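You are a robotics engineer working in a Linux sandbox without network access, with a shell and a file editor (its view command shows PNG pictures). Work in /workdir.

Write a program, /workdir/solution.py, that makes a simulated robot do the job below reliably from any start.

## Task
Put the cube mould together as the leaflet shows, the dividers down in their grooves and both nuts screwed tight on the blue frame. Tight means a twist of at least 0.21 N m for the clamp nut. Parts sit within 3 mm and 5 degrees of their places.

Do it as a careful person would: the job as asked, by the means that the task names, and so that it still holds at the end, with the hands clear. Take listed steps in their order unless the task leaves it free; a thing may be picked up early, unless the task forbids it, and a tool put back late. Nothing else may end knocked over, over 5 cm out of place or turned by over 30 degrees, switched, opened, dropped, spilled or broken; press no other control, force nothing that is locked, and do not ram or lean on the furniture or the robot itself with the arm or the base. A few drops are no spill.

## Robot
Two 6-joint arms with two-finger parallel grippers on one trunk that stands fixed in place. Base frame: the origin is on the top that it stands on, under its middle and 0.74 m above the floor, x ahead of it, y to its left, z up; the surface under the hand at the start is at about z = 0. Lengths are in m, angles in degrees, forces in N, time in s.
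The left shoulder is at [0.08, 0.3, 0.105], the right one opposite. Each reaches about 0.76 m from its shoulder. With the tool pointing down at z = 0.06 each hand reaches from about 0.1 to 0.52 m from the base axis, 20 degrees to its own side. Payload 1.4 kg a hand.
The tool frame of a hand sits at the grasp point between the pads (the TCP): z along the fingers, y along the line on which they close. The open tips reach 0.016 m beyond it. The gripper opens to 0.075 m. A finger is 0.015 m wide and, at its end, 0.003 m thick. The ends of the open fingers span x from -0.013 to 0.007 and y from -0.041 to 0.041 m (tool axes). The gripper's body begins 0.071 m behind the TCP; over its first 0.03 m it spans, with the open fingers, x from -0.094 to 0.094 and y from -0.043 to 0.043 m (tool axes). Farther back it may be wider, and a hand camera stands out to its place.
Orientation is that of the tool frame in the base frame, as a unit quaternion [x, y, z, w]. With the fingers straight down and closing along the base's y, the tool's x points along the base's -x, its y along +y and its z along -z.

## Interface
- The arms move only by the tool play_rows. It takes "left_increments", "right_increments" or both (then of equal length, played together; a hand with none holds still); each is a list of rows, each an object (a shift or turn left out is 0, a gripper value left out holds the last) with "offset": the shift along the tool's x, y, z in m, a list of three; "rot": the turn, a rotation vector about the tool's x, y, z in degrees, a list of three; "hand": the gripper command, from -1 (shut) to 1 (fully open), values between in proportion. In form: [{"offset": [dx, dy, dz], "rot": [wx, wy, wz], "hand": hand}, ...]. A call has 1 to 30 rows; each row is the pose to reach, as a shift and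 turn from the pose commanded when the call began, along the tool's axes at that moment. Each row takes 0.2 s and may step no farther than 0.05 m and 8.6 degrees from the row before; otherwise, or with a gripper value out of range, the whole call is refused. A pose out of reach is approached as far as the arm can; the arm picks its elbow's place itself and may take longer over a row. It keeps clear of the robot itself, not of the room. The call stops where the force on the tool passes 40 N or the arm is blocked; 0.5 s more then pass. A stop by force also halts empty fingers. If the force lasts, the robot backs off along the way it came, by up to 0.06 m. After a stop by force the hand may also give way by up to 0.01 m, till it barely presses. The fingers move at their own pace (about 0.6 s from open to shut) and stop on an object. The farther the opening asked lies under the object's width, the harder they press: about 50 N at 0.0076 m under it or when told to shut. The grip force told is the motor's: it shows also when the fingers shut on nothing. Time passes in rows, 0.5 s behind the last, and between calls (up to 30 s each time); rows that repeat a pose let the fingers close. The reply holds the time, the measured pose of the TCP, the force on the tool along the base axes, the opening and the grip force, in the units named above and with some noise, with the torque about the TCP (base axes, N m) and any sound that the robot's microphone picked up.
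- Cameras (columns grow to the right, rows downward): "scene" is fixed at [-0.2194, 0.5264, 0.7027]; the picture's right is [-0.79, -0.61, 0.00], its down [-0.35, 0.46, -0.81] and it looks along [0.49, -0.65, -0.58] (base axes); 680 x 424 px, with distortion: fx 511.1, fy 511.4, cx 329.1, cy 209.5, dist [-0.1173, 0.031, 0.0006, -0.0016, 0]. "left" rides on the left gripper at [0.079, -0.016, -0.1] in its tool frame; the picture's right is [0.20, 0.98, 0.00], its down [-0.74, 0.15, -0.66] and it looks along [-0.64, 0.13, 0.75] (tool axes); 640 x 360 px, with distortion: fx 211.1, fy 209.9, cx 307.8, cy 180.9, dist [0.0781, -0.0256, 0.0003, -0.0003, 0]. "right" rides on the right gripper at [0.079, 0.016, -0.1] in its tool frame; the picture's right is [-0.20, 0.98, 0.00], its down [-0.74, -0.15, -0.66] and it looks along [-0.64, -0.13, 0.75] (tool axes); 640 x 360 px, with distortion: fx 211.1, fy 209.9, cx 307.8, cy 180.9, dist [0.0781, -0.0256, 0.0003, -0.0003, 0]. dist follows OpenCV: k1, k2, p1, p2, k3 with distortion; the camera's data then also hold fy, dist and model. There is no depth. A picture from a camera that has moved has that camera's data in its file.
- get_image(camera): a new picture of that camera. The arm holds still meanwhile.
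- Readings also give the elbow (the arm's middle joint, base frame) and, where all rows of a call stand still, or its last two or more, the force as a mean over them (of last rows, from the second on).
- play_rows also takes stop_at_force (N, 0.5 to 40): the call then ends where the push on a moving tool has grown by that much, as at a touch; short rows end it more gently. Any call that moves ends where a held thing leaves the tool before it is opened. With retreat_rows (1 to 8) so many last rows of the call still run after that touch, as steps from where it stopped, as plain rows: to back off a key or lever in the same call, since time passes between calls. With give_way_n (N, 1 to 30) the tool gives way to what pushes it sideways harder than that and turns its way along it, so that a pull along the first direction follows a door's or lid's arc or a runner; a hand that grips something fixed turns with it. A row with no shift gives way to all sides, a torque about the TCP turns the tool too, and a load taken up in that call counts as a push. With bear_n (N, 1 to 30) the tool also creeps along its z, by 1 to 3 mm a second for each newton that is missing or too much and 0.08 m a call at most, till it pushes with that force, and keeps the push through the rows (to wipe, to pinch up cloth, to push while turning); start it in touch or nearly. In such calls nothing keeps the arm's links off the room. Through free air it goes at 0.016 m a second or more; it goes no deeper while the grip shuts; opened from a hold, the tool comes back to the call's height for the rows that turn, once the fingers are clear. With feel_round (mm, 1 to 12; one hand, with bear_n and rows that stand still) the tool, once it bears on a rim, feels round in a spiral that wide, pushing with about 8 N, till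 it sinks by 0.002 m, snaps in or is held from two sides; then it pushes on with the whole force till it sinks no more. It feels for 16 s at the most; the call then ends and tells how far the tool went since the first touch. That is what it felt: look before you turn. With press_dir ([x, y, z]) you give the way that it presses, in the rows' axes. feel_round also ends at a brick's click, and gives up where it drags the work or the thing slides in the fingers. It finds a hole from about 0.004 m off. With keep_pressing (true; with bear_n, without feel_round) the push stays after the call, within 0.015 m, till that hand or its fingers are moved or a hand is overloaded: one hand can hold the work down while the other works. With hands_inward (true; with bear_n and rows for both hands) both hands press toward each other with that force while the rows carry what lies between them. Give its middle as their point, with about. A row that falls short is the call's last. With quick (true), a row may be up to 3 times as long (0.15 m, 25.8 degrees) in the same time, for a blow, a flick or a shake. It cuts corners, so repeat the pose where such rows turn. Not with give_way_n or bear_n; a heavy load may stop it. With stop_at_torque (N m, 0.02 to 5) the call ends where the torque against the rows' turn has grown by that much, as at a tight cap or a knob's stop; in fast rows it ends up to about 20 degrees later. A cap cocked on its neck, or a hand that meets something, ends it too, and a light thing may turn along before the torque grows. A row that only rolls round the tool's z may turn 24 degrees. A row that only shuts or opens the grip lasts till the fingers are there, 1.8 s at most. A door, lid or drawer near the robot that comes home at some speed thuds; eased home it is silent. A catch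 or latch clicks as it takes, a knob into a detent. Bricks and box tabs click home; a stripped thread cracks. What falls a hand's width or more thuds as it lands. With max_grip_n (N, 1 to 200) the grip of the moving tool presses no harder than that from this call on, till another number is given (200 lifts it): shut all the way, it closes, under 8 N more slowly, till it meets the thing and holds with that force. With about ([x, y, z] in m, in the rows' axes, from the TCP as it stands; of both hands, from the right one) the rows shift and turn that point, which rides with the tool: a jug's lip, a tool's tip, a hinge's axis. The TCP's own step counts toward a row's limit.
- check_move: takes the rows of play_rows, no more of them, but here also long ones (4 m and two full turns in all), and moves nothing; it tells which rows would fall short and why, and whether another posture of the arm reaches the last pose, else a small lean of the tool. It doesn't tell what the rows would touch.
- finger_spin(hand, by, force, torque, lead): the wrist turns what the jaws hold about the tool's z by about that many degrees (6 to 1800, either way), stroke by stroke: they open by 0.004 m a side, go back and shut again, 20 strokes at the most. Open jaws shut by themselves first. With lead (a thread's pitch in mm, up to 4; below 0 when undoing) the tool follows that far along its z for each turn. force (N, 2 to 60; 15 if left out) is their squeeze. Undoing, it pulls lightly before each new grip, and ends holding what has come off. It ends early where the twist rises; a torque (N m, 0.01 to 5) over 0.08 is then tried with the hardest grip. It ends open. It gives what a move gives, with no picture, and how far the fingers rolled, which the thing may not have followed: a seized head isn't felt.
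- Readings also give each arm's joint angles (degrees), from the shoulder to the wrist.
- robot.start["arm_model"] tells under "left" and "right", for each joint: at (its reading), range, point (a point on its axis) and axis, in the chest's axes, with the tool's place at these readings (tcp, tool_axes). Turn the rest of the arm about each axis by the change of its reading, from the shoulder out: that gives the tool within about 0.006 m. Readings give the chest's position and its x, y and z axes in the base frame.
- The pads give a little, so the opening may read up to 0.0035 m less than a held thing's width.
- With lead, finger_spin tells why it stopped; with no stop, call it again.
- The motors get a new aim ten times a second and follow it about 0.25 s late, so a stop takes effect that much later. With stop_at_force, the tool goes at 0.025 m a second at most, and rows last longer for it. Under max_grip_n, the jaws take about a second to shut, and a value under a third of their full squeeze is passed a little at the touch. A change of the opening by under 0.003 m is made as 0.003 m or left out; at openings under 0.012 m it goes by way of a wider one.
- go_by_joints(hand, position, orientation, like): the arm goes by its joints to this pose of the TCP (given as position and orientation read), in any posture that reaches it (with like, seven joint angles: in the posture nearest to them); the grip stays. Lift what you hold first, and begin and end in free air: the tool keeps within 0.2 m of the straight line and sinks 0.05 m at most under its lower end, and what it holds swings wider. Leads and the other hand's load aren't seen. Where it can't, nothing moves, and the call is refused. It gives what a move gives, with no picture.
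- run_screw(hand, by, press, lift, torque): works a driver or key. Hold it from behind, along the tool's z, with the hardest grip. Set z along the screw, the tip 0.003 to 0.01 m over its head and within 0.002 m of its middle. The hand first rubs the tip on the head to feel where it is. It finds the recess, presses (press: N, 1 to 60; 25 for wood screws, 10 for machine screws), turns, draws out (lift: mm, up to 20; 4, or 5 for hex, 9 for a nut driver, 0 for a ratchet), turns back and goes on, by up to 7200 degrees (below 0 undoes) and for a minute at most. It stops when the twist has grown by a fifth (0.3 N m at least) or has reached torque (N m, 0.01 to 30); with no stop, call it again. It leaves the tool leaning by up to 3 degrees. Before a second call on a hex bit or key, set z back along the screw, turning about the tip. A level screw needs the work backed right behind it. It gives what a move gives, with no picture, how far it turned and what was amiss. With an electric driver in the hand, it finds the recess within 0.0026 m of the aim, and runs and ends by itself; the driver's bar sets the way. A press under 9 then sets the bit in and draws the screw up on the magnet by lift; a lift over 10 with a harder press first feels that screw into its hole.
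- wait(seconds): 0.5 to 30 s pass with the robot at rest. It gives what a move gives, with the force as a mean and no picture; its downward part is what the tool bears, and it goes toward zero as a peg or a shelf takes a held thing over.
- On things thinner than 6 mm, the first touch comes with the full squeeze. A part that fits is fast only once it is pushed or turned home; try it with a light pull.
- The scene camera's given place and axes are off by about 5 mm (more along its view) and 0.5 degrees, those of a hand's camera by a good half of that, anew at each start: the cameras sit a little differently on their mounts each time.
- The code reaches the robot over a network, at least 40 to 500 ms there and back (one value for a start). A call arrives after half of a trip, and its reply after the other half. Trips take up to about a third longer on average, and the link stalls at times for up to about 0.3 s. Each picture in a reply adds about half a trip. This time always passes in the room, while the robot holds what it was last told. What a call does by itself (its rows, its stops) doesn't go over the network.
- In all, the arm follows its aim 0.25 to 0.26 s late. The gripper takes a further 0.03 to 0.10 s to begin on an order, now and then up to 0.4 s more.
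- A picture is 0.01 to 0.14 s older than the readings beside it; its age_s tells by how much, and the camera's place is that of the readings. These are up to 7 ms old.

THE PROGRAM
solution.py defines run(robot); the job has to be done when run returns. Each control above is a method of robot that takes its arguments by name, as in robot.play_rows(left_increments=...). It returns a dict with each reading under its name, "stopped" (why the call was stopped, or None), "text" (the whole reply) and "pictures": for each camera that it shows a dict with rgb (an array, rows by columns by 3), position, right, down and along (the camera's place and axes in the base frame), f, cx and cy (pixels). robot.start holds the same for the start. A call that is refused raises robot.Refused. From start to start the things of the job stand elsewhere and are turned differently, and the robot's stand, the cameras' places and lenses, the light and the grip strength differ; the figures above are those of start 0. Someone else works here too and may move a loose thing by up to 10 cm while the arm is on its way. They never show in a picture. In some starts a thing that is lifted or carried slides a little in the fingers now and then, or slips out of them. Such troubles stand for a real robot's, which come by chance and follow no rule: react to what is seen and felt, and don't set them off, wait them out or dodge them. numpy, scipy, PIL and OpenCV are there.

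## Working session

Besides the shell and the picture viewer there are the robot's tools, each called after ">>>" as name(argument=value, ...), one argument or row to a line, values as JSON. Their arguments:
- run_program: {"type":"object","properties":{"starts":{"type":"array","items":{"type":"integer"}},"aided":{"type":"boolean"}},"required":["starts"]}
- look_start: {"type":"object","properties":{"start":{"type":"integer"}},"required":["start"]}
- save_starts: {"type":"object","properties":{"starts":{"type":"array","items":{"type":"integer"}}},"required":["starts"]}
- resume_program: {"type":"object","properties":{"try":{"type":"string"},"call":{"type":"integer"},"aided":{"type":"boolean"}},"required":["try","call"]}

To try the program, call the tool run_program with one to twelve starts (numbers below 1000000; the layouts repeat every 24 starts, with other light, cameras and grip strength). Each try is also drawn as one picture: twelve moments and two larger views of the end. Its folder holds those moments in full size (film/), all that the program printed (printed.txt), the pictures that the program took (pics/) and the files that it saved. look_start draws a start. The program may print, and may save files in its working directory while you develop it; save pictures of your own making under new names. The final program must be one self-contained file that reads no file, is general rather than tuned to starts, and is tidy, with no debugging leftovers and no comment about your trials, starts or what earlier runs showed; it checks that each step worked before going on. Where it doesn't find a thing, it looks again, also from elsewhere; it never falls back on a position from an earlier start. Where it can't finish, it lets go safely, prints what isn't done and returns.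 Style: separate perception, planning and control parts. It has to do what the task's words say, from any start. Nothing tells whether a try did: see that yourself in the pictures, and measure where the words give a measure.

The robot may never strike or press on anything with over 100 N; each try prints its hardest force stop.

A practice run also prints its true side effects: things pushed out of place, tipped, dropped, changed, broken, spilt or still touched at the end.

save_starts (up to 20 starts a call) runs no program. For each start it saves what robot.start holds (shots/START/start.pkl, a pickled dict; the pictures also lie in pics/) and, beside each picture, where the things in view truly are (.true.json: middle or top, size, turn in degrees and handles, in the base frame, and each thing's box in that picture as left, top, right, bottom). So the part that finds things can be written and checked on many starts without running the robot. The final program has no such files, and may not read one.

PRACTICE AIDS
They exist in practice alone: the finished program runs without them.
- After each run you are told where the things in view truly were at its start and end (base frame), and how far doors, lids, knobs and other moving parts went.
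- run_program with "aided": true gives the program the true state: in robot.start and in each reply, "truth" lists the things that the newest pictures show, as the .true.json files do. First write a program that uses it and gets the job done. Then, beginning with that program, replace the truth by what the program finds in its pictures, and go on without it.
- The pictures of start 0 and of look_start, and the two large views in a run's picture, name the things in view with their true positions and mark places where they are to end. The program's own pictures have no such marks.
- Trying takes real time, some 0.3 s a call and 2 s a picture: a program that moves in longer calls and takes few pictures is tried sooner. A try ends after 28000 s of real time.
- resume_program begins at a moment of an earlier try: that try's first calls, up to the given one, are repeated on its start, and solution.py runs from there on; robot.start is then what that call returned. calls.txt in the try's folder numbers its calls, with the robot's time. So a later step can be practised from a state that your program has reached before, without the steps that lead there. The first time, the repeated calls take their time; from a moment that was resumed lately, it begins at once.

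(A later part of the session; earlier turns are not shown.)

```bash
cd /workdir; ls; wc -l src/* dev/*; cat src/a_geometry.py src/b_models.py
```

```text
dev
pics
runs
shots
solution.py
src
start0
tools_show.py
   195 src/a_geometry.py
   266 src/b_models.py
   329 src/c_perception.py
   118 src/d_search.py
   214 src/e_planning.py
   129 src/f_arm.py
    80 dev/S.py
    55 dev/arm0.py
     5 dev/build.py
     8 dev/dv.py
    75 dev/edge.py
    62 dev/errfit.py
    13 dev/errmodel.py
   154 dev/exp1.py
   174 dev/exp2.py
   201 dev/exp3.py
   162 dev/exp4.py
    47 dev/fingerfit.py
    31 dev/geo1.py
    24 dev/harness.py
    48 dev/kin.py
    45 dev/kin0.py
    33 dev/lib0.py
     2 dev/mk.sh
    29 dev/mock.py
    16 dev/mont.py
  2515 total
"""Assembles the cube mould: two walls, four dividers, the filling frame and two clamp nuts.

The file has five parts: geometry, models (arm and things), perception, planning and control.
All lengths are in metres and all angles in radians. Poses are 4 x 4 matrices.
"""
import functools
import itertools

import cv2
import numpy as np
from scipy.spatial import ConvexHull
from scipy.spatial.distance import cdist
from scipy.spatial.transform import Rotation

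# ======================================================================================
# Geometry
# ======================================================================================

MM = 0.001
DEG = np.pi / 180
X, Y, Z = np.eye(3)
DOWN = np.diag([-1.0, 1.0, -1.0])


def turn(vector):
    """Rotation matrix of a rotation vector."""
    return cv2.Rodrigues(np.asarray(vector, float))[0]


def turn_of(matrix):
    """Rotation vector of a rotation matrix."""
    return cv2.Rodrigues(np.ascontiguousarray(matrix[:3, :3]))[0].ravel()


def pose(rotation=None, position=(0.0, 0.0, 0.0)):
    result = np.eye(4)
    if rotation is not None:
        result[:3, :3] = rotation
    result[:3, 3] = position
    return result


def flat_pose(x, y, yaw, z=0.0):
    return pose(turn(Z * yaw), (x, y, z))


def inverse(frame):
    return pose(frame[:3, :3].T, -frame[:3, :3].T @ frame[:3, 3])


def apply(frame, points):
    return np.asarray(points) @ frame[:3, :3].T + frame[:3, 3]


def shifted(frame, shift):
    return pose(frame[:3, :3], frame[:3, 3] + shift)


def raised(frame, height):
    return shifted(frame, Z * height)


def nudge(error, pivot=(0.0, 0.0, 0.0)):
    """The motion that turns by error[3:] about the pivot and shifts by error[:3]."""
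    rotation = turn(error[3:6])
    return pose(rotation, error[:3] + pivot - rotation @ pivot)


def blend(start, end, share):
    """The pose that lies the given share of the straight way from start to end."""
    rotation = turn(share * turn_of(end[:3, :3] @ start[:3, :3].T)) @ start[:3, :3]
    return pose(rotation, start[:3, 3] + share * (end[:3, 3] - start[:3, 3]))


def separation(first, second):
    """Distance and angle between two poses."""
    return (np.linalg.norm(first[:3, 3] - second[:3, 3]),
            np.linalg.norm(turn_of(first[:3, :3].T @ second[:3, :3])))


def offset(frame, reference):
    """Shift and turn (six numbers, base axes) that take the reference to the frame."""
    return np.r_[frame[:3, 3] - reference[:3, 3], turn_of(frame[:3, :3] @ reference[:3, :3].T)]


def displaced(frame, change):
    """The frame moved by such an offset."""
    return pose(turn(change[3:]) @ frame[:3, :3], frame[:3, 3] + change[:3])


def yaw_of(frame):
    return np.arctan2(frame[1, 0], frame[0, 0])


def tilt_of(frame):
    return np.arccos(np.clip(abs(frame[2, 2]), 0, 1))


def wrap(angle, period=2 * np.pi):
    return (angle + period / 2) % period - period / 2


def unit(vectors):
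    return vectors / np.maximum(np.linalg.norm(vectors, axis=-1, keepdims=True), 1e-12)


def twists(axes, origin):
    """Twists (6 x 6) of shifts along and turns about three axes through a point."""
    result = np.zeros((6, 6))
    result[:3, :3] = result[3:, 3:] = axes
    result[:3, 3:] = np.cross(origin, axes.T).T
    return result


def rectangle(length, width, x=0.0, y=0.0):
    return np.array([(-1, -1), (1, -1), (1, 1), (-1, 1)]) * (length / 2, width / 2) + (x, y)


def circle(radius, x=0.0, y=0.0, corners=16):
    angles = np.arange(corners) * 2 * np.pi / corners
    return np.c_[np.cos(angles), np.sin(angles)] * radius * (1 + 3.3 / corners ** 2) + (x, y)


def prism(outline, bottom, top):
    return np.array([(x, y, z) for x, y in outline for z in (bottom, top)])


def balls(points, radius=0.0):
    """Rows of centre and radius."""
    return np.c_[points, np.full(len(points), radius)]


def moved_balls(frame, rows):
    return np.c_[apply(frame, rows[:, :3]), rows[:, 3]]


def ball_gap(first, second):
    return (cdist(first[:, :3], second[:, :3]) - first[:, 3:] - second[:, 3]).min()


def balls_hide(rows, points, eye):
    """Which points the balls hide from the eye."""
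    sights, towards = unit(points - eye), rows[:, :3] - eye
    along = sights @ towards.T
    between = (along > 0) & (along < np.linalg.norm(points - eye, axis=1)[:, None])
    return (between & ((towards ** 2).sum(1) - along ** 2 < rows[:, 3] ** 2)).any(1)


def surface_points(bodies, step):
    """The corners of convex bodies and points about a step apart on their faces."""
    points = []
    for body in bodies:
        for triangle in body[ConvexHull(body).simplices]:
            count = int(2 * np.linalg.norm(np.ptp(triangle, axis=0)) / step) + 1
            first, second = np.triu_indices(count + 1)
            points.append(np.c_[first, second - first, count - second] @ triangle / count)
    points = np.vstack(points)
    outer = np.argsort(-np.linalg.norm(points - points.mean(0), axis=1))
    _, first = np.unique((points[outer] / step).round(), axis=0, return_index=True)
    return np.vstack([*bodies, points[outer[first]]])


class Solids:
    """A set of convex bodies, each kept as its bounding planes."""

    def __init__(self, bodies):
        self.bodies = [np.asarray(body, float) for body in bodies]
        planes = [np.unique(ConvexHull(body).equations.round(7), axis=0) for body in self.bodies]
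        most = max(len(faces) for faces in planes)
        self.planes = np.array([np.resize(faces, (most, 4)) for faces in planes])
        self.corners = np.vstack(self.bodies)
        self.low, self.high = self.corners.min(0), self.corners.max(0)
        self.centre = (self.low + self.high) / 2
        self.radius = np.linalg.norm(self.high - self.centre)

    def distance(self, points):
        """A lower bound of each point's distance from the bodies, negative inside."""
        return (self.planes[..., :3] @ points.T + self.planes[..., 3:]).max(1).min(0)

    def clearance(self, rows, limit):
        """The least distance of some balls from the bodies, if it is under the limit."""
        rows = rows[np.maximum(self.low - rows[:, :3], rows[:, :3] - self.high).max(1) - rows[:, 3] < limit]
        return (self.distance(rows[:, :3]) - rows[:, 3]).min(initial=limit)

    def hide(self, points, eye, margin):
        """Which points the bodies, grown by the margin, hide from the eye."""
        start = self.planes[..., :3] @ points.T + self.planes[..., 3:] - margin
        end = (self.planes[..., :3] @ eye + self.planes[..., 3])[..., None] - margin
        slope = end - start
        crossing = -start / np.where(np.abs(slope) < 1e-12, 1e-12, slope)
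        enter = np.where(slope < 0, crossing, 0).max(1).clip(0, None)
        leave = np.where(slope >= 0, crossing, 1).min(1).clip(None, 1)
        return (enter < leave).any(0)


# ======================================================================================
# Models: the arm
# ======================================================================================

SIDES = ("left", "right")
FOOT = {"left": np.array([0.06, 0.3, 0.0]), "right": np.array([0.06, -0.3, 0.0])}
JOINT_AXES = (Z, Y, Y, Y, X, Z)
JOINT_STEPS = np.array([(0, 0, 0), (0.02, 0, 0.105), (0, 0, 0.264), (0.245, 0, 0.06), (0, 0, -0.074), (0, 0, 0)])
JOINT_LOW = np.array([-148, -88, -88, -178, -88, -118]) * DEG
JOINT_HIGH = np.array([148, 118, 85, -2, 88, 118]) * DEG
WRIST_TO_TOOL = pose(DOWN, (-0.044, 0.0, -0.1663))
FULL_GAP = 0.075
TIP = 0.016


def other_side(side):
    return SIDES[side == "left"]


def camera_mount(sign):
    axes = [[0.2029 * sign, -0.7384, -0.6431], [0.9792, 0.153 * sign, 0.1332 * sign], [0.0, -0.6568, 0.754]]
    return pose(Rotation.from_matrix(axes).as_matrix(), (0.0786, -0.0163 * sign, -0.0996))


MOUNT = {"left": camera_mount(1), "right": camera_mount(-1)}


def arm_frames(side, joints):
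    """The frames of the six joints and, last, of the tool."""
    frames = [pose(None, FOOT[side])]
    for axis, step, angle in zip(JOINT_AXES, JOINT_STEPS, joints):
        frames.append(frames[-1] @ pose(turn(axis * angle), step))
    return frames[1:] + [frames[-1] @ WRIST_TO_TOOL]


def arm_joints(side, tool):
    """The elbow-up joint angles that give this tool pose, or None if it is too far."""
    wrist = tool @ inverse(WRIST_TO_TOOL)
    x, y, z = wrist[:3, 3] - FOOT[side]
    swing = np.arctan2(y, x)
    axes = turn(-Z * swing) @ wrist[:3, :3]
    pitch = np.arctan2(axes[0, 2], axes[2, 2])
    out = np.hypot(x, y) - JOINT_STEPS[1, 0] - JOINT_STEPS[4, 2] * np.sin(pitch)
    up = z - JOINT_STEPS[1, 2] - JOINT_STEPS[4, 2] * np.cos(pitch)
    upper, fore = np.linalg.norm(JOINT_STEPS[2:4], axis=1)
    cosine = (out ** 2 + up ** 2 - upper ** 2 - fore ** 2) / (2 * upper * fore)
    if abs(cosine) > 1:
        return None
    bend = np.arccos(cosine)
    shoulder = np.arctan2(out, up) - np.arctan2(fore * np.sin(bend), upper + fore * cosine)
    elbow = bend - np.arctan2(JOINT_STEPS[3, 0], JOINT_STEPS[3, 2])
    return np.array([swing, shoulder, elbow, pitch - shoulder - elbow,
                     np.arcsin(np.clip(-axes[1, 2], -1, 1)), np.arctan2(axes[1, 0], axes[1, 1])])


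def joint_room(joints):
    """How far the joints are from the nearest end of their range."""
    return -np.pi if joints is None else min((joints - JOINT_LOW).min(), (JOINT_HIGH - joints).min())


def finger_slices(*slices):
    """Corners of a finger from its cross sections: height, rear edge and thickness in mm."""
    return np.array([(x, y, z) for z, rear, thick in slices for x in (rear, 7) for y in (0, thick)]) * MM


FINGER = Solids([finger_slices((16, -6, 2.7), (1, -18.5, 5.5), (-11, -29, 7.7)),
                 finger_slices((-11, -29, 7.7), (-52, -68, 25.5)),
                 finger_slices((-52, -68, 25.5), (-70, -94, 25.5))])
PALM = Solids([prism(rectangle(0.102, 0.096, -0.043), -0.1, -0.064)])


def finger_poses(gap):
    """Where the two fingers are in the tool frame; the second one is a mirror image."""
    return [pose(np.diag([1.0, sign, 1.0]), (0, sign * gap / 2, 0)) for sign in (1, -1)]


def strung(start, end, count, radius):
    return balls(np.linspace(start, end, count), radius)


FINGER_BALLS = balls(surface_points(FINGER.bodies, 7 * MM))
WRIST_BALLS = np.vstack([balls(surface_points(PALM.bodies, 16 * MM), 2 * MM),
                         strung((-0.044, 0, -0.118), (-0.044, 0, -0.166), 3, 0.037),
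                         strung((-0.015, 0, -0.125), (0.079, 0, -0.11), 6, 0.016)])
UPPER_ARM_BALLS = 6
LINK_BALLS = {1: strung((0, 0, 0.06), (0, 0, 0.264), UPPER_ARM_BALLS, 0.037),
              2: np.vstack([strung((0, 0, 0), (0.05, 0, 0.055), 3, 0.052),
                            strung((0.08, 0, 0.06), (0.245, 0, 0.06), 6, 0.043)]),
              3: np.array([(0, 0, -0.035, 0.04), (0.03, 0, -0.07, 0.043), (0.062, 0, -0.07, 0.043)])}


def hand_balls(side, gap):
    """Balls that cover a hand with its camera, in the tool frame."""
    camera = balls([apply(MOUNT[side], (0, 0, -0.008))], 0.02)
    return np.vstack([moved_balls(finger, FINGER_BALLS) for finger in finger_poses(gap)] + [WRIST_BALLS, camera])


def link_balls(frames):
    return np.vstack([moved_balls(frames[joint], rows) for joint, rows in LINK_BALLS.items()])


def arm_balls(frames):
    """Few balls that cover a whole arm with its hand."""
    hand = [(-0.044, 0, -0.14, 0.045), (-0.044, 0, -0.07, 0.072), (-0.01, 0, -0.015, 0.05), (0.06, 0, -0.11, 0.045)]
    return np.vstack([link_balls(frames), moved_balls(frames[-1], np.array(hand))])


def pedestal(side):
    x, y, _ = FOOT[side]
    return [prism(circle(0.046, x + 0.005, y, 8), 0, 0.14), prism(rectangle(0.075, 0.205, x, y), 0, 0.008)]


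PEDESTALS = {side: Solids(pedestal(side)) for side in SIDES}
TRUNK = Solids([prism(circle(0.052, corners=12), 0, 0.115),
                np.vstack([prism(circle(0.028, x, corners=8), z, z + 0.01) for x, z in ((0, 0.1), (-0.165, 0.54))]),
                prism(circle(0.03, -0.16, corners=8), 0.54, 0.64), prism(rectangle(0.085, 0.135, -0.122), 0.62, 0.7)])


# ======================================================================================
# Models: the things
# ======================================================================================

# Mixes of red, green and blue, each counted against the table's wood, in which a thing stands out.
TINTS = {"dark": (-0.75, -0.45, 0.2), "steel": (-0.9, -0.3, 1.2), "blue": (-0.8, 0.0, 0.6),
         "brass": (0.9, 0.5, -1.4), "light": (0.7, 0.5, 0.0), "black": (-0.35, -0.4, -0.3),
         "paper": (-0.7, 0.0, 1.0)}
TINT_NAMES = list(TINTS)
OUTLINE, CREASE, ALWAYS = range(3)


def rim(outline, height, facing, tint, mode=OUTLINE, step=3 * MM):
    """Samples along the rim of a level face that faces up (1) or down (-1).

    A row holds the point, the rim's direction, the normals of the face and of the flank, the tint and
    the mode. An OUTLINE counts only where it borders the background, a CREASE wherever the face shows.
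    """
    rows = []
    for start, end in zip(outline, np.roll(outline, -1, axis=0)):
        along = unit(end - start)
        count = max(1, round(np.linalg.norm(end - start) / step))
        for share in (np.arange(count) + 0.5) / count:
            rows.append([*(start + share * (end - start)), height, *along, 0, 0, 0, facing,
                         along[1], -along[0], 0, TINT_NAMES.index(tint), mode])
    return np.array(rows)


def uprights(outline, bottom, top, tint, step=3 * MM):
    """Samples along the upright edges of a prism, in the form of rim()."""
    along = unit(np.roll(outline, -1, axis=0) - outline)
    normals = np.c_[along[:, 1], -along[:, 0], np.zeros(len(along))]
    return np.array([[*corner, z, *Z, *before, *after, TINT_NAMES.index(tint), OUTLINE]
                     for corner, before, after in zip(outline, np.roll(normals, 1, axis=0), normals)
                     for z in np.arange(bottom + step / 2, top, step)])


def silhouette(outline, bottom, top, tint, step=3 * MM):
    return np.vstack([rim(outline, top, 1, tint, step=step), rim(outline, bottom, -1, tint, step=step),
                      uprights(outline, bottom, top, tint, step)])


class Shape:
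    """What is known of a kind of thing: its convex bodies and the edges that show in pictures."""

    def __init__(self, name, bodies, edges):
        self.name = name
        self.solids = Solids(bodies)
        self.edges = np.vstack(edges)

    def balls(self):
        return balls(surface_points(self.solids.bodies, 9 * MM))


PLATE, WALL_HEIGHT, FRAME_HEIGHT, NUT_HEIGHT = 0.012, 0.050, 0.012, 0.016
STUD_X, STUD_TOP, STUD_RADIUS = 0.120, 0.094, 0.004
PIN_X, PIN_Y, PIN_TOP = 0.107, 0.033, 0.028
WALL_WIDTH, WALL_END, LUG_END, LUG_HEIGHT = 0.016, 0.093, 0.115, 0.008
GROOVES, GROOVE_WIDTH, GROOVE_DEPTH = (-0.084, -0.028, 0.028, 0.084), 0.0072, 0.004
DIVIDER_THICK, DIVIDER_WIDTH = 0.006, 0.057
SLOTS, SLOT_FLOOR = (-0.066, -0.022, 0.022, 0.066), 0.010
WINDOW_LENGTH, WINDOW_WIDTH, FRAME_WIDTH = 0.162, 0.050, 0.082
NUT_RADIUS, HUB_RADIUS, HUB_HEIGHT = 0.0143, 0.0075, 0.006


def base_shape():
    plate = rectangle(0.274, 0.116)
    studs = [prism(circle(STUD_RADIUS, x, corners=8), PLATE, STUD_TOP) for x in (-STUD_X, STUD_X)]
    pins = [prism(rectangle(0.006, 0.006, x, y), PLATE, PIN_TOP) for x in (-PIN_X, PIN_X) for y in (-PIN_Y, PIN_Y)]
    return Shape("base", [prism(plate, 0, PLATE)] + studs + pins, [silhouette(plate, 0.002, PLATE, "dark", 4 * MM)])


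def wall_shape():
    """The grooves are on the wall's -y side."""
    half, floor = WALL_WIDTH / 2, WALL_WIDTH / 2 - GROOVE_DEPTH
    top = [(-WALL_END, -half), (WALL_END, -half), (WALL_END, half)]
    for x in GROOVES[::-1]:
        right, left = x + GROOVE_WIDTH / 2, x - GROOVE_WIDTH / 2
        top += [(right, half), (right, floor), (left, floor), (left, half)]
    top = -np.array(top + [(-WALL_END, half)])
    lugs = rectangle(2 * LUG_END, WALL_WIDTH)
    lug_rim = rim(lugs, LUG_HEIGHT, 1, "steel", CREASE)
    holes = [rim(circle(0.0036, x, corners=8)[::-1], LUG_HEIGHT, 1, "steel", CREASE) for x in (-PIN_X, PIN_X)]
    return Shape("wall", [prism(rectangle(2 * WALL_END, WALL_WIDTH), 0, WALL_HEIGHT), prism(lugs, 0, LUG_HEIGHT)],
                 [rim(top, WALL_HEIGHT, 1, "steel", CREASE, 2 * MM), lug_rim[np.abs(lug_rim[:, 0]) > WALL_END]] + holes)


def divider_shape():
    outline = rectangle(DIVIDER_THICK, DIVIDER_WIDTH)
    return Shape("divider", [prism(outline, 0, WALL_HEIGHT)], [silhouette(outline, 0, WALL_HEIGHT, "brass", 2 * MM)])


def frame_shape(tip_width=0.032, shoulder=0.100):
    end = np.array([(shoulder, -FRAME_WIDTH / 2), (0.136, -tip_width / 2), (0.136, tip_width / 2),
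                    (shoulder, FRAME_WIDTH / 2)])
    end_body = np.vstack([end, [(WINDOW_LENGTH / 2, y) for y in (FRAME_WIDTH / 2, -FRAME_WIDTH / 2)]])
    rails = [rectangle(WINDOW_LENGTH + 0.002, (FRAME_WIDTH - WINDOW_WIDTH) / 2, 0, sign * (FRAME_WIDTH + WINDOW_WIDTH) / 4)
             for sign in (1, -1)]
    window = rectangle(WINDOW_LENGTH, WINDOW_WIDTH)[::-1]
    return Shape("frame", [prism(outline, 0, FRAME_HEIGHT) for outline in rails + [end_body, -end_body]],
                 [silhouette(np.vstack([end, -end]), 0, FRAME_HEIGHT, "blue"), silhouette(window, 0, FRAME_HEIGHT, "blue")])


def nut_shape():
    """A knurled disc that stands on a narrow hub."""
    return Shape("nut", [prism(circle(NUT_RADIUS, corners=12), HUB_HEIGHT, NUT_HEIGHT),
                         prism(circle(HUB_RADIUS, corners=8), 0, HUB_HEIGHT)],
                 [silhouette(circle(NUT_RADIUS, corners=36), HUB_HEIGHT, NUT_HEIGHT, "black"),
                  silhouette(circle(HUB_RADIUS, corners=18), 0, HUB_HEIGHT, "black")])


def holder_shape():
    plate = rectangle(0.180, 0.076)
    ribs = [prism(rectangle(0.018, 0.066, x), SLOT_FLOOR, 0.022) for x in SLOTS]
    return Shape("holder", [prism(plate, 0, SLOT_FLOOR)] + ribs, [silhouette(plate, 0, SLOT_FLOOR, "dark", 4 * MM)])


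BOARD = pose(turn(X * 59.7 * DEG), (0.0, -0.0965, 0.008))
BOARD_WIDTH, BOARD_HEIGHT = 0.42, 0.297
TOP_VIEW = (0.137, 0.057, 0.126, 0.061)


def leaflet_shape():
    """A board that leans back over its foot and faces -y, with a dark picture of the mould from above."""
    profile = [(-0.0965, 0.0), (-0.0965, 0.008), (0.054, 0.265), (0.06, 0.262), (0.0965, 0.0)]
    border = rim(rectangle(BOARD_WIDTH, BOARD_HEIGHT, 0, BOARD_HEIGHT / 2 - 0.003), 0, 1, "paper", CREASE, 10 * MM)
    edges = np.vstack([border[border[:, 1] < 0.1], rim(rectangle(*TOP_VIEW), 0, 1, "black", CREASE, 6 * MM)])
    edges[:, :12] = (edges[:, :12].reshape(-1, 3) @ BOARD[:3, :3].T).reshape(-1, 12)
    edges[:, :3] += BOARD[:3, 3]
    return Shape("leaflet", [[(x, y, z) for x in (-BOARD_WIDTH / 2, BOARD_WIDTH / 2) for y, z in profile]], [edges])


def fingers_shape(gap):
    """Both fingers in the tool frame, with their outer front edges and inner rear edges."""
    lines = [(Y, [(6.45, 3.4, 12), (6.4, 5.45, 1), (6.4, 7.45, -10.5), (6.4, 14.7, -28), (6.3, 22.3, -46)]),
             (-Y, [(-5.85, 0.1, 15), (-9.25, 0.05, 11), (-18.4, 0.15, 1), (-33.9, 1.25, -16), (-51.2, 2.45, -35)])]
    edges = [[*apply(finger, start + share * (end - start)), *finger[:3, :3] @ unit(end - start), 0, 0, 0,
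              *finger[:3, :3] @ outward, TINT_NAMES.index("black"), ALWAYS]
             for finger in finger_poses(gap) for outward, line in lines
             for start, end in itertools.pairwise(np.array(line) * MM) for share in np.arange(0.1, 1, 0.2)]
    return Shape("fingers", [apply(finger, body) for finger in finger_poses(gap) for body in FINGER.bodies], edges)


BASE, WALL, DIVIDER = base_shape(), wall_shape(), divider_shape()
FRAME, NUT, HOLDER, LEAFLET = frame_shape(), nut_shape(), holder_shape(), leaflet_shape()
```

```bash
cd /workdir; cat src/c_perception.py
```

```text
# ======================================================================================
# Perception: pictures
# ======================================================================================

def wood_colour(rgb):
    """The colour of the lit table top in a picture, or None if too little of it shows."""
    pixels = rgb[::4, ::4].reshape(-1, 3).astype(float) + 1
    green, blue = pixels[:, 1] / pixels[:, 0], pixels[:, 2] / pixels[:, 0]
    warm = (green > 0.68) & (green < 0.97) & (blue > 0.38) & (blue < 0.8) & (blue < 0.86 * green) & (pixels[:, 0] > 60)
    if warm.mean() < 0.04:
        return None
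    pixels = pixels[warm]
    return np.median(pixels[pixels[:, 0] >= np.percentile(pixels[:, 0], 40)], axis=0)


class View:
    """One picture with its lens; the colours are counted against the wood of the table."""

    def __init__(self, camera, picture, wood, gap):
        self.camera, self.gap = camera, gap
        self.told = pose(np.array([picture["right"], picture["down"], picture["along"]]).T, picture["position"])
        self.told[:3, :3] = Rotation.from_matrix(self.told[:3, :3]).as_matrix()
        self.focal = np.array([picture["f"], picture.get("fy", picture["f"])])
        self.centre = np.array([picture["cx"], picture["cy"]])
        self.lens = np.array(picture.get("dist", np.zeros(5)), float)
        self.colours = (picture["rgb"] / wood).astype(np.float32)
        self.size = np.array(self.colours.shape[1::-1])
        self.widest = 1.15 * np.sum((self.size / 2 / self.focal) ** 2)
        self.tints = {}

    def tint(self, name):
        if name not in self.tints:
            self.tints[name] = cv2.GaussianBlur(self.colours @ np.float32(TINTS[name]), (0, 0), 0.6)
        return self.tints[name]

    def project(self, points):
        """Pixels of points given in the camera's frame; far outside the picture if they are not in view."""
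        depth = np.maximum(points[:, 2], 1e-3)
        x, y = points[:, 0] / depth, points[:, 1] / depth
        square = x * x + y * y
        capped = np.minimum(square, self.widest)
        k1, k2, p1, p2, k3 = self.lens
        gain = 1 + capped * (k1 + capped * (k2 + capped * k3))
        x, y = (x * gain + 2 * p1 * x * y + p2 * (capped + 2 * x * x),
                y * gain + 2 * p2 * x * y + p1 * (capped + 2 * y * y))
        pixels = np.c_[x, y] * self.focal + self.centre
        pixels[(points[:, 2] < 0.01) | (square > self.widest)] = -1e4
        return pixels

    def rays(self, pixels):
        """The directions in the camera's frame in which these pixels look."""
        flat = cv2.undistortPoints(((pixels - self.centre) / self.focal)[:, None], np.eye(3), self.lens)
        return np.c_[flat[:, 0], np.ones(len(pixels))]

    def contains(self, pixels, border=3):
        return ((pixels > border) & (pixels < self.size - 1 - border)).all(1)

    def find_edges(self, tint, pixels, normals, reach):
        """Where within reach along each normal the tint falls off most steeply, and by how much."""
        steps = np.arange(-reach.max() - 1, reach.max() + 1.25, 0.5)
        line = pixels[:, None] + normals[:, None] * steps[:, None]
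        across = normals[:, None, ::-1] * (0.8, -0.8)
        profile = sum(cv2.remap(self.tint(tint), (line + side * across).astype(np.float32), None, cv2.INTER_CUBIC,
                                borderMode=cv2.BORDER_REPLICATE) for side in (-1, 0, 1)) / 3
        fall = profile[:, :-2] - profile[:, 2:]
        before, here, after, steps = fall[:, :-2], fall[:, 1:-1], fall[:, 2:], steps[2:-2]
        nearness = 1 - 0.6 * (steps / reach[:, None]) ** 2
        merit = np.where((here >= before) & (here >= after) & (nearness >= 0.4), here * nearness, 0)
        best = np.arange(len(pixels)), merit.argmax(1)
        bend = np.minimum(before[best] - 2 * here[best] + after[best], -1e-6)
        offsets = steps[best[1]] + np.clip(0.25 * (before[best] - after[best]) / bend, -0.5, 0.5)
        return offsets, np.where(merit[best] > 0, here[best], 0)


# ======================================================================================
# Perception: the estimate of the arms' errors and of the things' poses
# ======================================================================================

def spread(shift, angle):
    """Standard deviations of a pose from millimetres and degrees, each one number or three."""
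    return np.r_[np.broadcast_to(shift, 3) * MM, np.broadcast_to(angle, 3) * DEG]


def resting(shift, angle):
    return spread((shift, shift, 0.15), (0.05, 0.05, angle))


ARM_ERRORS = {"foot": spread(5, (1, 1, 0.5)), "zero": np.array([1.5, 1.5, 1.5, 3, 3, 3]) * DEG,
              "play": np.array([0.2, 0.15, 0.15, 0.25, 0.25, 0.25]) * DEG, "mount": spread(2.5, 0.35)}
EDGE_NOISE = 0.3
EDGE_STRENGTH = 0.035


class Thing:
    """A thing whose pose is kept relative to what carries it: the table (None), a hand or another thing."""

    def __init__(self, shape):
        self.shape = shape
        self.parent, self.local, self.pivot = None, np.eye(4), np.zeros(3)


class Match:
    """The edges of one thing as found in one picture."""

    def __init__(self, thing, edges, normals, found, strength):
        self.thing, self.edges, self.normals, self.found, self.strength = thing, edges, normals, found, strength
        self.misses = np.full(len(edges), np.inf)

    @property
    def agreeing(self):
        return (np.abs(self.misses) < 0.8) & (self.strength > EDGE_STRENGTH)

    @property
    def share(self):
        return self.agreeing.mean() if len(self.edges) else 0.0


class World:
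    """A Kalman filter over named blocks of errors: of the arms, the cameras and the things."""

    def __init__(self):
        self.slots, self.error, self.covariance = {}, np.zeros(0), np.zeros((0, 0))
        self.things, self.joints, self.gaps, self.wood = [], {}, {}, {}
        self.reset("scene", spread((5, 5, 9), 0.5))
        for side, (name, sigma) in itertools.product(SIDES, ARM_ERRORS.items()):
            self.reset((side, name), sigma)
        for camera in SIDES + ("scene",):
            self.reset((camera, "fringe"), np.full(len(TINTS), 0.25))

    def reset(self, block, sigma):
        if block not in self.slots:
            self.slots[block] = np.arange(len(sigma)) + len(self.error)
            self.error = np.pad(self.error, (0, len(sigma)))
            self.covariance = np.pad(self.covariance, (0, len(sigma)))
        self.fade(block, 0.0, sigma)

    def fade(self, block, keep, sigma):
        """Keeps that share of what is known of a block and adds new uncertainty."""
        slots = self.slots[block]
        self.error[slots] *= keep
        self.covariance[slots] *= np.reshape(keep, (-1, 1))
        self.covariance[:, slots] *= keep
        self.covariance[slots, slots] += sigma ** 2

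    def loosen(self, block, sigma):
        self.fade(block, 1.0, sigma)

    def value(self, block):
        return self.error[self.slots[block]]

    def snapshot(self):
        return (dict(self.slots), self.error.copy(), self.covariance.copy(),
                [(thing, thing.parent, thing.local, thing.pivot) for thing in self.things])

    def restore(self, snapshot):
        self.slots, self.error, self.covariance = dict(snapshot[0]), snapshot[1].copy(), snapshot[2].copy()
        self.things = [thing for thing, *_ in snapshot[3]]
        for thing, *state in snapshot[3]:
            thing.parent, thing.local, thing.pivot = state

    def put(self, thing, parent, local, sigma):
        """Notes anew where a thing is, relative to its parent."""
        thing.parent, thing.local = parent, local
        thing.pivot = np.zeros(3) if parent in SIDES else apply(local, thing.shape.solids.centre * (1, 1, 0))
        self.reset(thing, sigma)
        if thing not in self.things:
            self.things.append(thing)
        return thing

    def forget(self, thing):
        self.things.remove(thing)
        kept = np.setdiff1d(np.arange(len(self.error)), self.slots.pop(thing))
        self.error, self.covariance = self.error[kept], self.covariance[np.ix_(kept, kept)]
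        self.slots = {block: np.searchsorted(kept, slots) for block, slots in self.slots.items()}

    def note_joints(self, side, joints):
        """The play of a joint is forgotten as the joint moves on."""
        travel = np.abs(joints - self.joints.get(side, joints))
        keep = np.exp(-np.minimum(travel / (4 * DEG), 0.25) - np.linalg.norm(travel) / (40 * DEG))
        self.fade((side, "play"), keep, ARM_ERRORS["play"] * np.sqrt(1 - keep ** 2))
        self.joints[side] = joints

    def view(self, camera, picture):
        wood = wood_colour(picture["rgb"])
        self.wood[camera] = self.wood.get(camera, np.array([180.0, 150.0, 105.0])) if wood is None else wood
        view = View(camera, picture, self.wood[camera], self.gaps.get(camera))
        if camera in SIDES:
            view.joints = arm_joints(camera, view.told @ inverse(MOUNT[camera]))
            self.note_joints(camera, view.joints)
        return view

    def true_frames(self, side, joints):
        """Where the arm's joints and tool really are when the motors read these angles."""
        foot = nudge(self.value((side, "foot")), FOOT[side])
        angles = joints + self.value((side, "zero")) + self.value((side, "play"))
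        return [foot @ frame for frame in arm_frames(side, angles)]

    def joints_for(self, side, tool):
        """The motor angles that really bring the tool to this pose, or None."""
        angles = arm_joints(side, inverse(nudge(self.value((side, "foot")), FOOT[side])) @ tool)
        return None if angles is None else angles - self.value((side, "zero")) - self.value((side, "play"))

    def pose(self, item):
        """The pose of a tool (by its side) or a thing."""
        return self.locate(item)[0]

    def local_pose(self, thing):
        return nudge(self.value(thing), thing.pivot) @ thing.local

    def locate(self, item):
        """The pose of a tool or a thing, and its twist per unit of each error."""
        if item is None:
            return np.eye(4), np.zeros((6, len(self.error)))
        if item in SIDES:
            slope = np.zeros((6, len(self.error)))
            *frames, tool = self.true_frames(item, self.joints[item])
            axes = np.array([frame[:3, :3] @ axis for frame, axis in zip(frames, JOINT_AXES)])
            screws = np.c_[np.cross([frame[:3, 3] for frame in frames], axes), axes].T
            slope[:, self.slots[item, "zero"]] = slope[:, self.slots[item, "play"]] = screws
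            slope[:, self.slots[item, "foot"]] = twists(np.eye(3), FOOT[item])
            return tool, slope
        parent, slope = self.locate(item.parent)
        slope[:, self.slots[item]] = twists(parent[:3, :3], apply(parent, item.pivot + self.value(item)[:3]))
        return parent @ self.local_pose(item), slope

    def locate_camera(self, view):
        if view.camera in SIDES:
            tool, slope = self.locate(view.camera)
            block, told = (view.camera, "mount"), tool @ MOUNT[view.camera]
        else:
            block, told, slope = "scene", view.told, np.zeros((6, len(self.error)))
        camera = told @ nudge(self.value(block))
        slope[:, self.slots[block]] = twists(camera[:3, :3], camera[:3, 3])
        return camera, slope

    def hidden(self, view, eye, points, ignored=(), margin=1.2 * MM):
        """Which points are hidden from the eye by the robot or by a known thing."""
        blockers = [(thing.shape.solids, self.pose(thing), margin) for thing in self.things if thing not in ignored]
        blockers += [(solids, np.eye(4), margin + 5 * MM) for solids in (TRUNK, *PEDESTALS.values())]
        hidden = np.zeros(len(points), bool)
        for side in SIDES:
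            frames = self.true_frames(side, self.joints[side])
            if side == view.camera:
                blockers += [(FINGER, frames[-1] @ finger, margin + 0.6 * MM) for finger in finger_poses(view.gap)]
                blockers += [(PALM, frames[-1], margin + 2 * MM)]
            rows = link_balls(frames)[:UPPER_ARM_BALLS] if side == view.camera else arm_balls(frames)
            hidden |= balls_hide(rows + (0, 0, 0, margin + 6 * MM), points, eye[:3, 3])
        sights = unit(points - eye[:3, 3])
        for solids, frame, margin in blockers:
            towards = apply(frame, solids.centre) - eye[:3, 3]
            near = (np.linalg.norm(np.cross(sights, towards), axis=1) < solids.radius + 2 * margin) & ~hidden
            if near.any():
                local = inverse(frame)
                hidden[near] = solids.hide(apply(local, points[near]), apply(local, eye[:3, 3]), margin)
        return hidden

    def visible_edges(self, view, thing):
        """The edge samples of a thing that should show in the picture, thinned to the picture's grain."""
        camera, frame = self.locate_camera(view)[0], self.pose(thing)
        edges, eye = thing.shape.edges, apply(inverse(frame), camera[:3, 3])
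        sight = unit(eye - edges[:, :3])
        face, flank = (sight * edges[:, 6:9]).sum(1), (sight * edges[:, 9:12]).sum(1)
        edges = edges[np.choose(edges[:, 13].astype(int), [face * flank < 0, face > 0.12, True])]
        pixels = view.project(apply(inverse(camera) @ frame, edges[:, :3]))
        _, first = np.unique((pixels // 2) @ (1, 4096) + edges[:, 12] / 8, return_index=True)
        edges = edges[first[view.contains(pixels[first])]]
        if thing.shape.name == "fingers":
            return edges
        edges = edges[~thing.shape.solids.hide(edges[:, :3], eye, -0.4 * MM)]
        return edges[~self.hidden(view, camera, apply(frame, edges[:, :3]), [thing])]

    def linearise(self, view, thing, edges, normals=None):
        """Expected pixels of edge samples, their outward normals, and how they move with the errors."""
        (camera, camera_slope), (frame, thing_slope) = self.locate_camera(view), self.locate(thing)
        relative = inverse(camera) @ frame
        points = apply(relative, edges[:, :3])
        pixels = view.project(points)
        rates = np.stack([view.project(points + axis * 1e-5) - pixels for axis in np.eye(3)], axis=2) / 1e-5
        if normals is None:
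            def seen(directions):
                return np.einsum("nij,nj->ni", rates, directions @ relative[:3, :3].T)
            normals = unit(seen(edges[:, 3:6]))[:, ::-1] * (1, -1)
            outward = edges[:, 9:12] + edges[:, 6:9] * (edges[:, 13:14] == OUTLINE)
            normals *= np.where((seen(outward) * normals).sum(1) < 0, -1, 1)[:, None]
        pull = np.einsum("ni,nij->nj", normals, rates) @ camera[:3, :3].T
        slope = np.c_[pull, np.cross(apply(frame, edges[:, :3]), pull)] @ (thing_slope - camera_slope)
        fringe = self.slots[view.camera, "fringe"][edges[:, 12].astype(int)]
        slope[np.arange(len(edges)), fringe] = 1
        return pixels + normals * self.error[fringe, None], normals, slope

    def observe_fingers(self, view):
        """Finds out how the camera sits on its hand from the open fingers in its picture."""
        fingers = self.put(Thing(fingers_shape(view.gap)), view.camera, np.eye(4), spread(0.15, 0.1))
        match, = self.observe(view, [fingers])
        self.forget(fingers)
        return match

    def match(self, view, thing, limit):
        edges = self.visible_edges(view, thing)
        pixels, normals, slope = self.linearise(view, thing, edges)
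        reach = np.clip(3 * np.sqrt(((slope @ self.covariance) * slope).sum(1)) + 1, 2, limit)
        offsets, strength = np.zeros((2, len(edges)))
        for tint in np.unique(edges[:, 12]).astype(int):
            chosen = edges[:, 12] == tint
            offsets[chosen], strength[chosen] = view.find_edges(TINT_NAMES[tint], pixels[chosen], normals[chosen],
                                                                reach[chosen])
        return Match(thing, edges, normals, pixels + normals * offsets[:, None], strength)

    def observe(self, view, things, limits=(12, 7, 4, 2.5, 2)):
        """Fits the things' edges to a picture, from coarse to fine, and updates the whole estimate."""
        prior, information = self.error.copy(), np.linalg.inv(self.covariance)
        for limit in limits:
            matches = [self.match(view, thing, limit) for thing in things]
            for tolerance in (limit / 2, limit / 4, max(limit / 8, 0.4)):
                normal, gradient = information.copy(), information @ (prior - self.error)
                for match in matches:
                    pixels, _, slope = self.linearise(view, match.thing, match.edges, match.normals)
                    match.misses = ((match.found - pixels) * match.normals).sum(1)
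                    weights = np.clip(match.strength / EDGE_STRENGTH - 0.7, 0, 2) / 2
                    weights *= (1 + (match.misses / tolerance / 1.5) ** 2) ** -2
                    weights /= (1 + weights.sum() / 80) * max(EDGE_NOISE, limit / 10) ** 2
                    normal += slope.T @ (slope * weights[:, None])
                    gradient += slope.T @ (match.misses * weights)
                self.error = self.error + np.linalg.solve(normal, gradient)
        self.covariance = np.linalg.inv(normal)
        self.covariance = (self.covariance + self.covariance.T) / 2
        return matches
```

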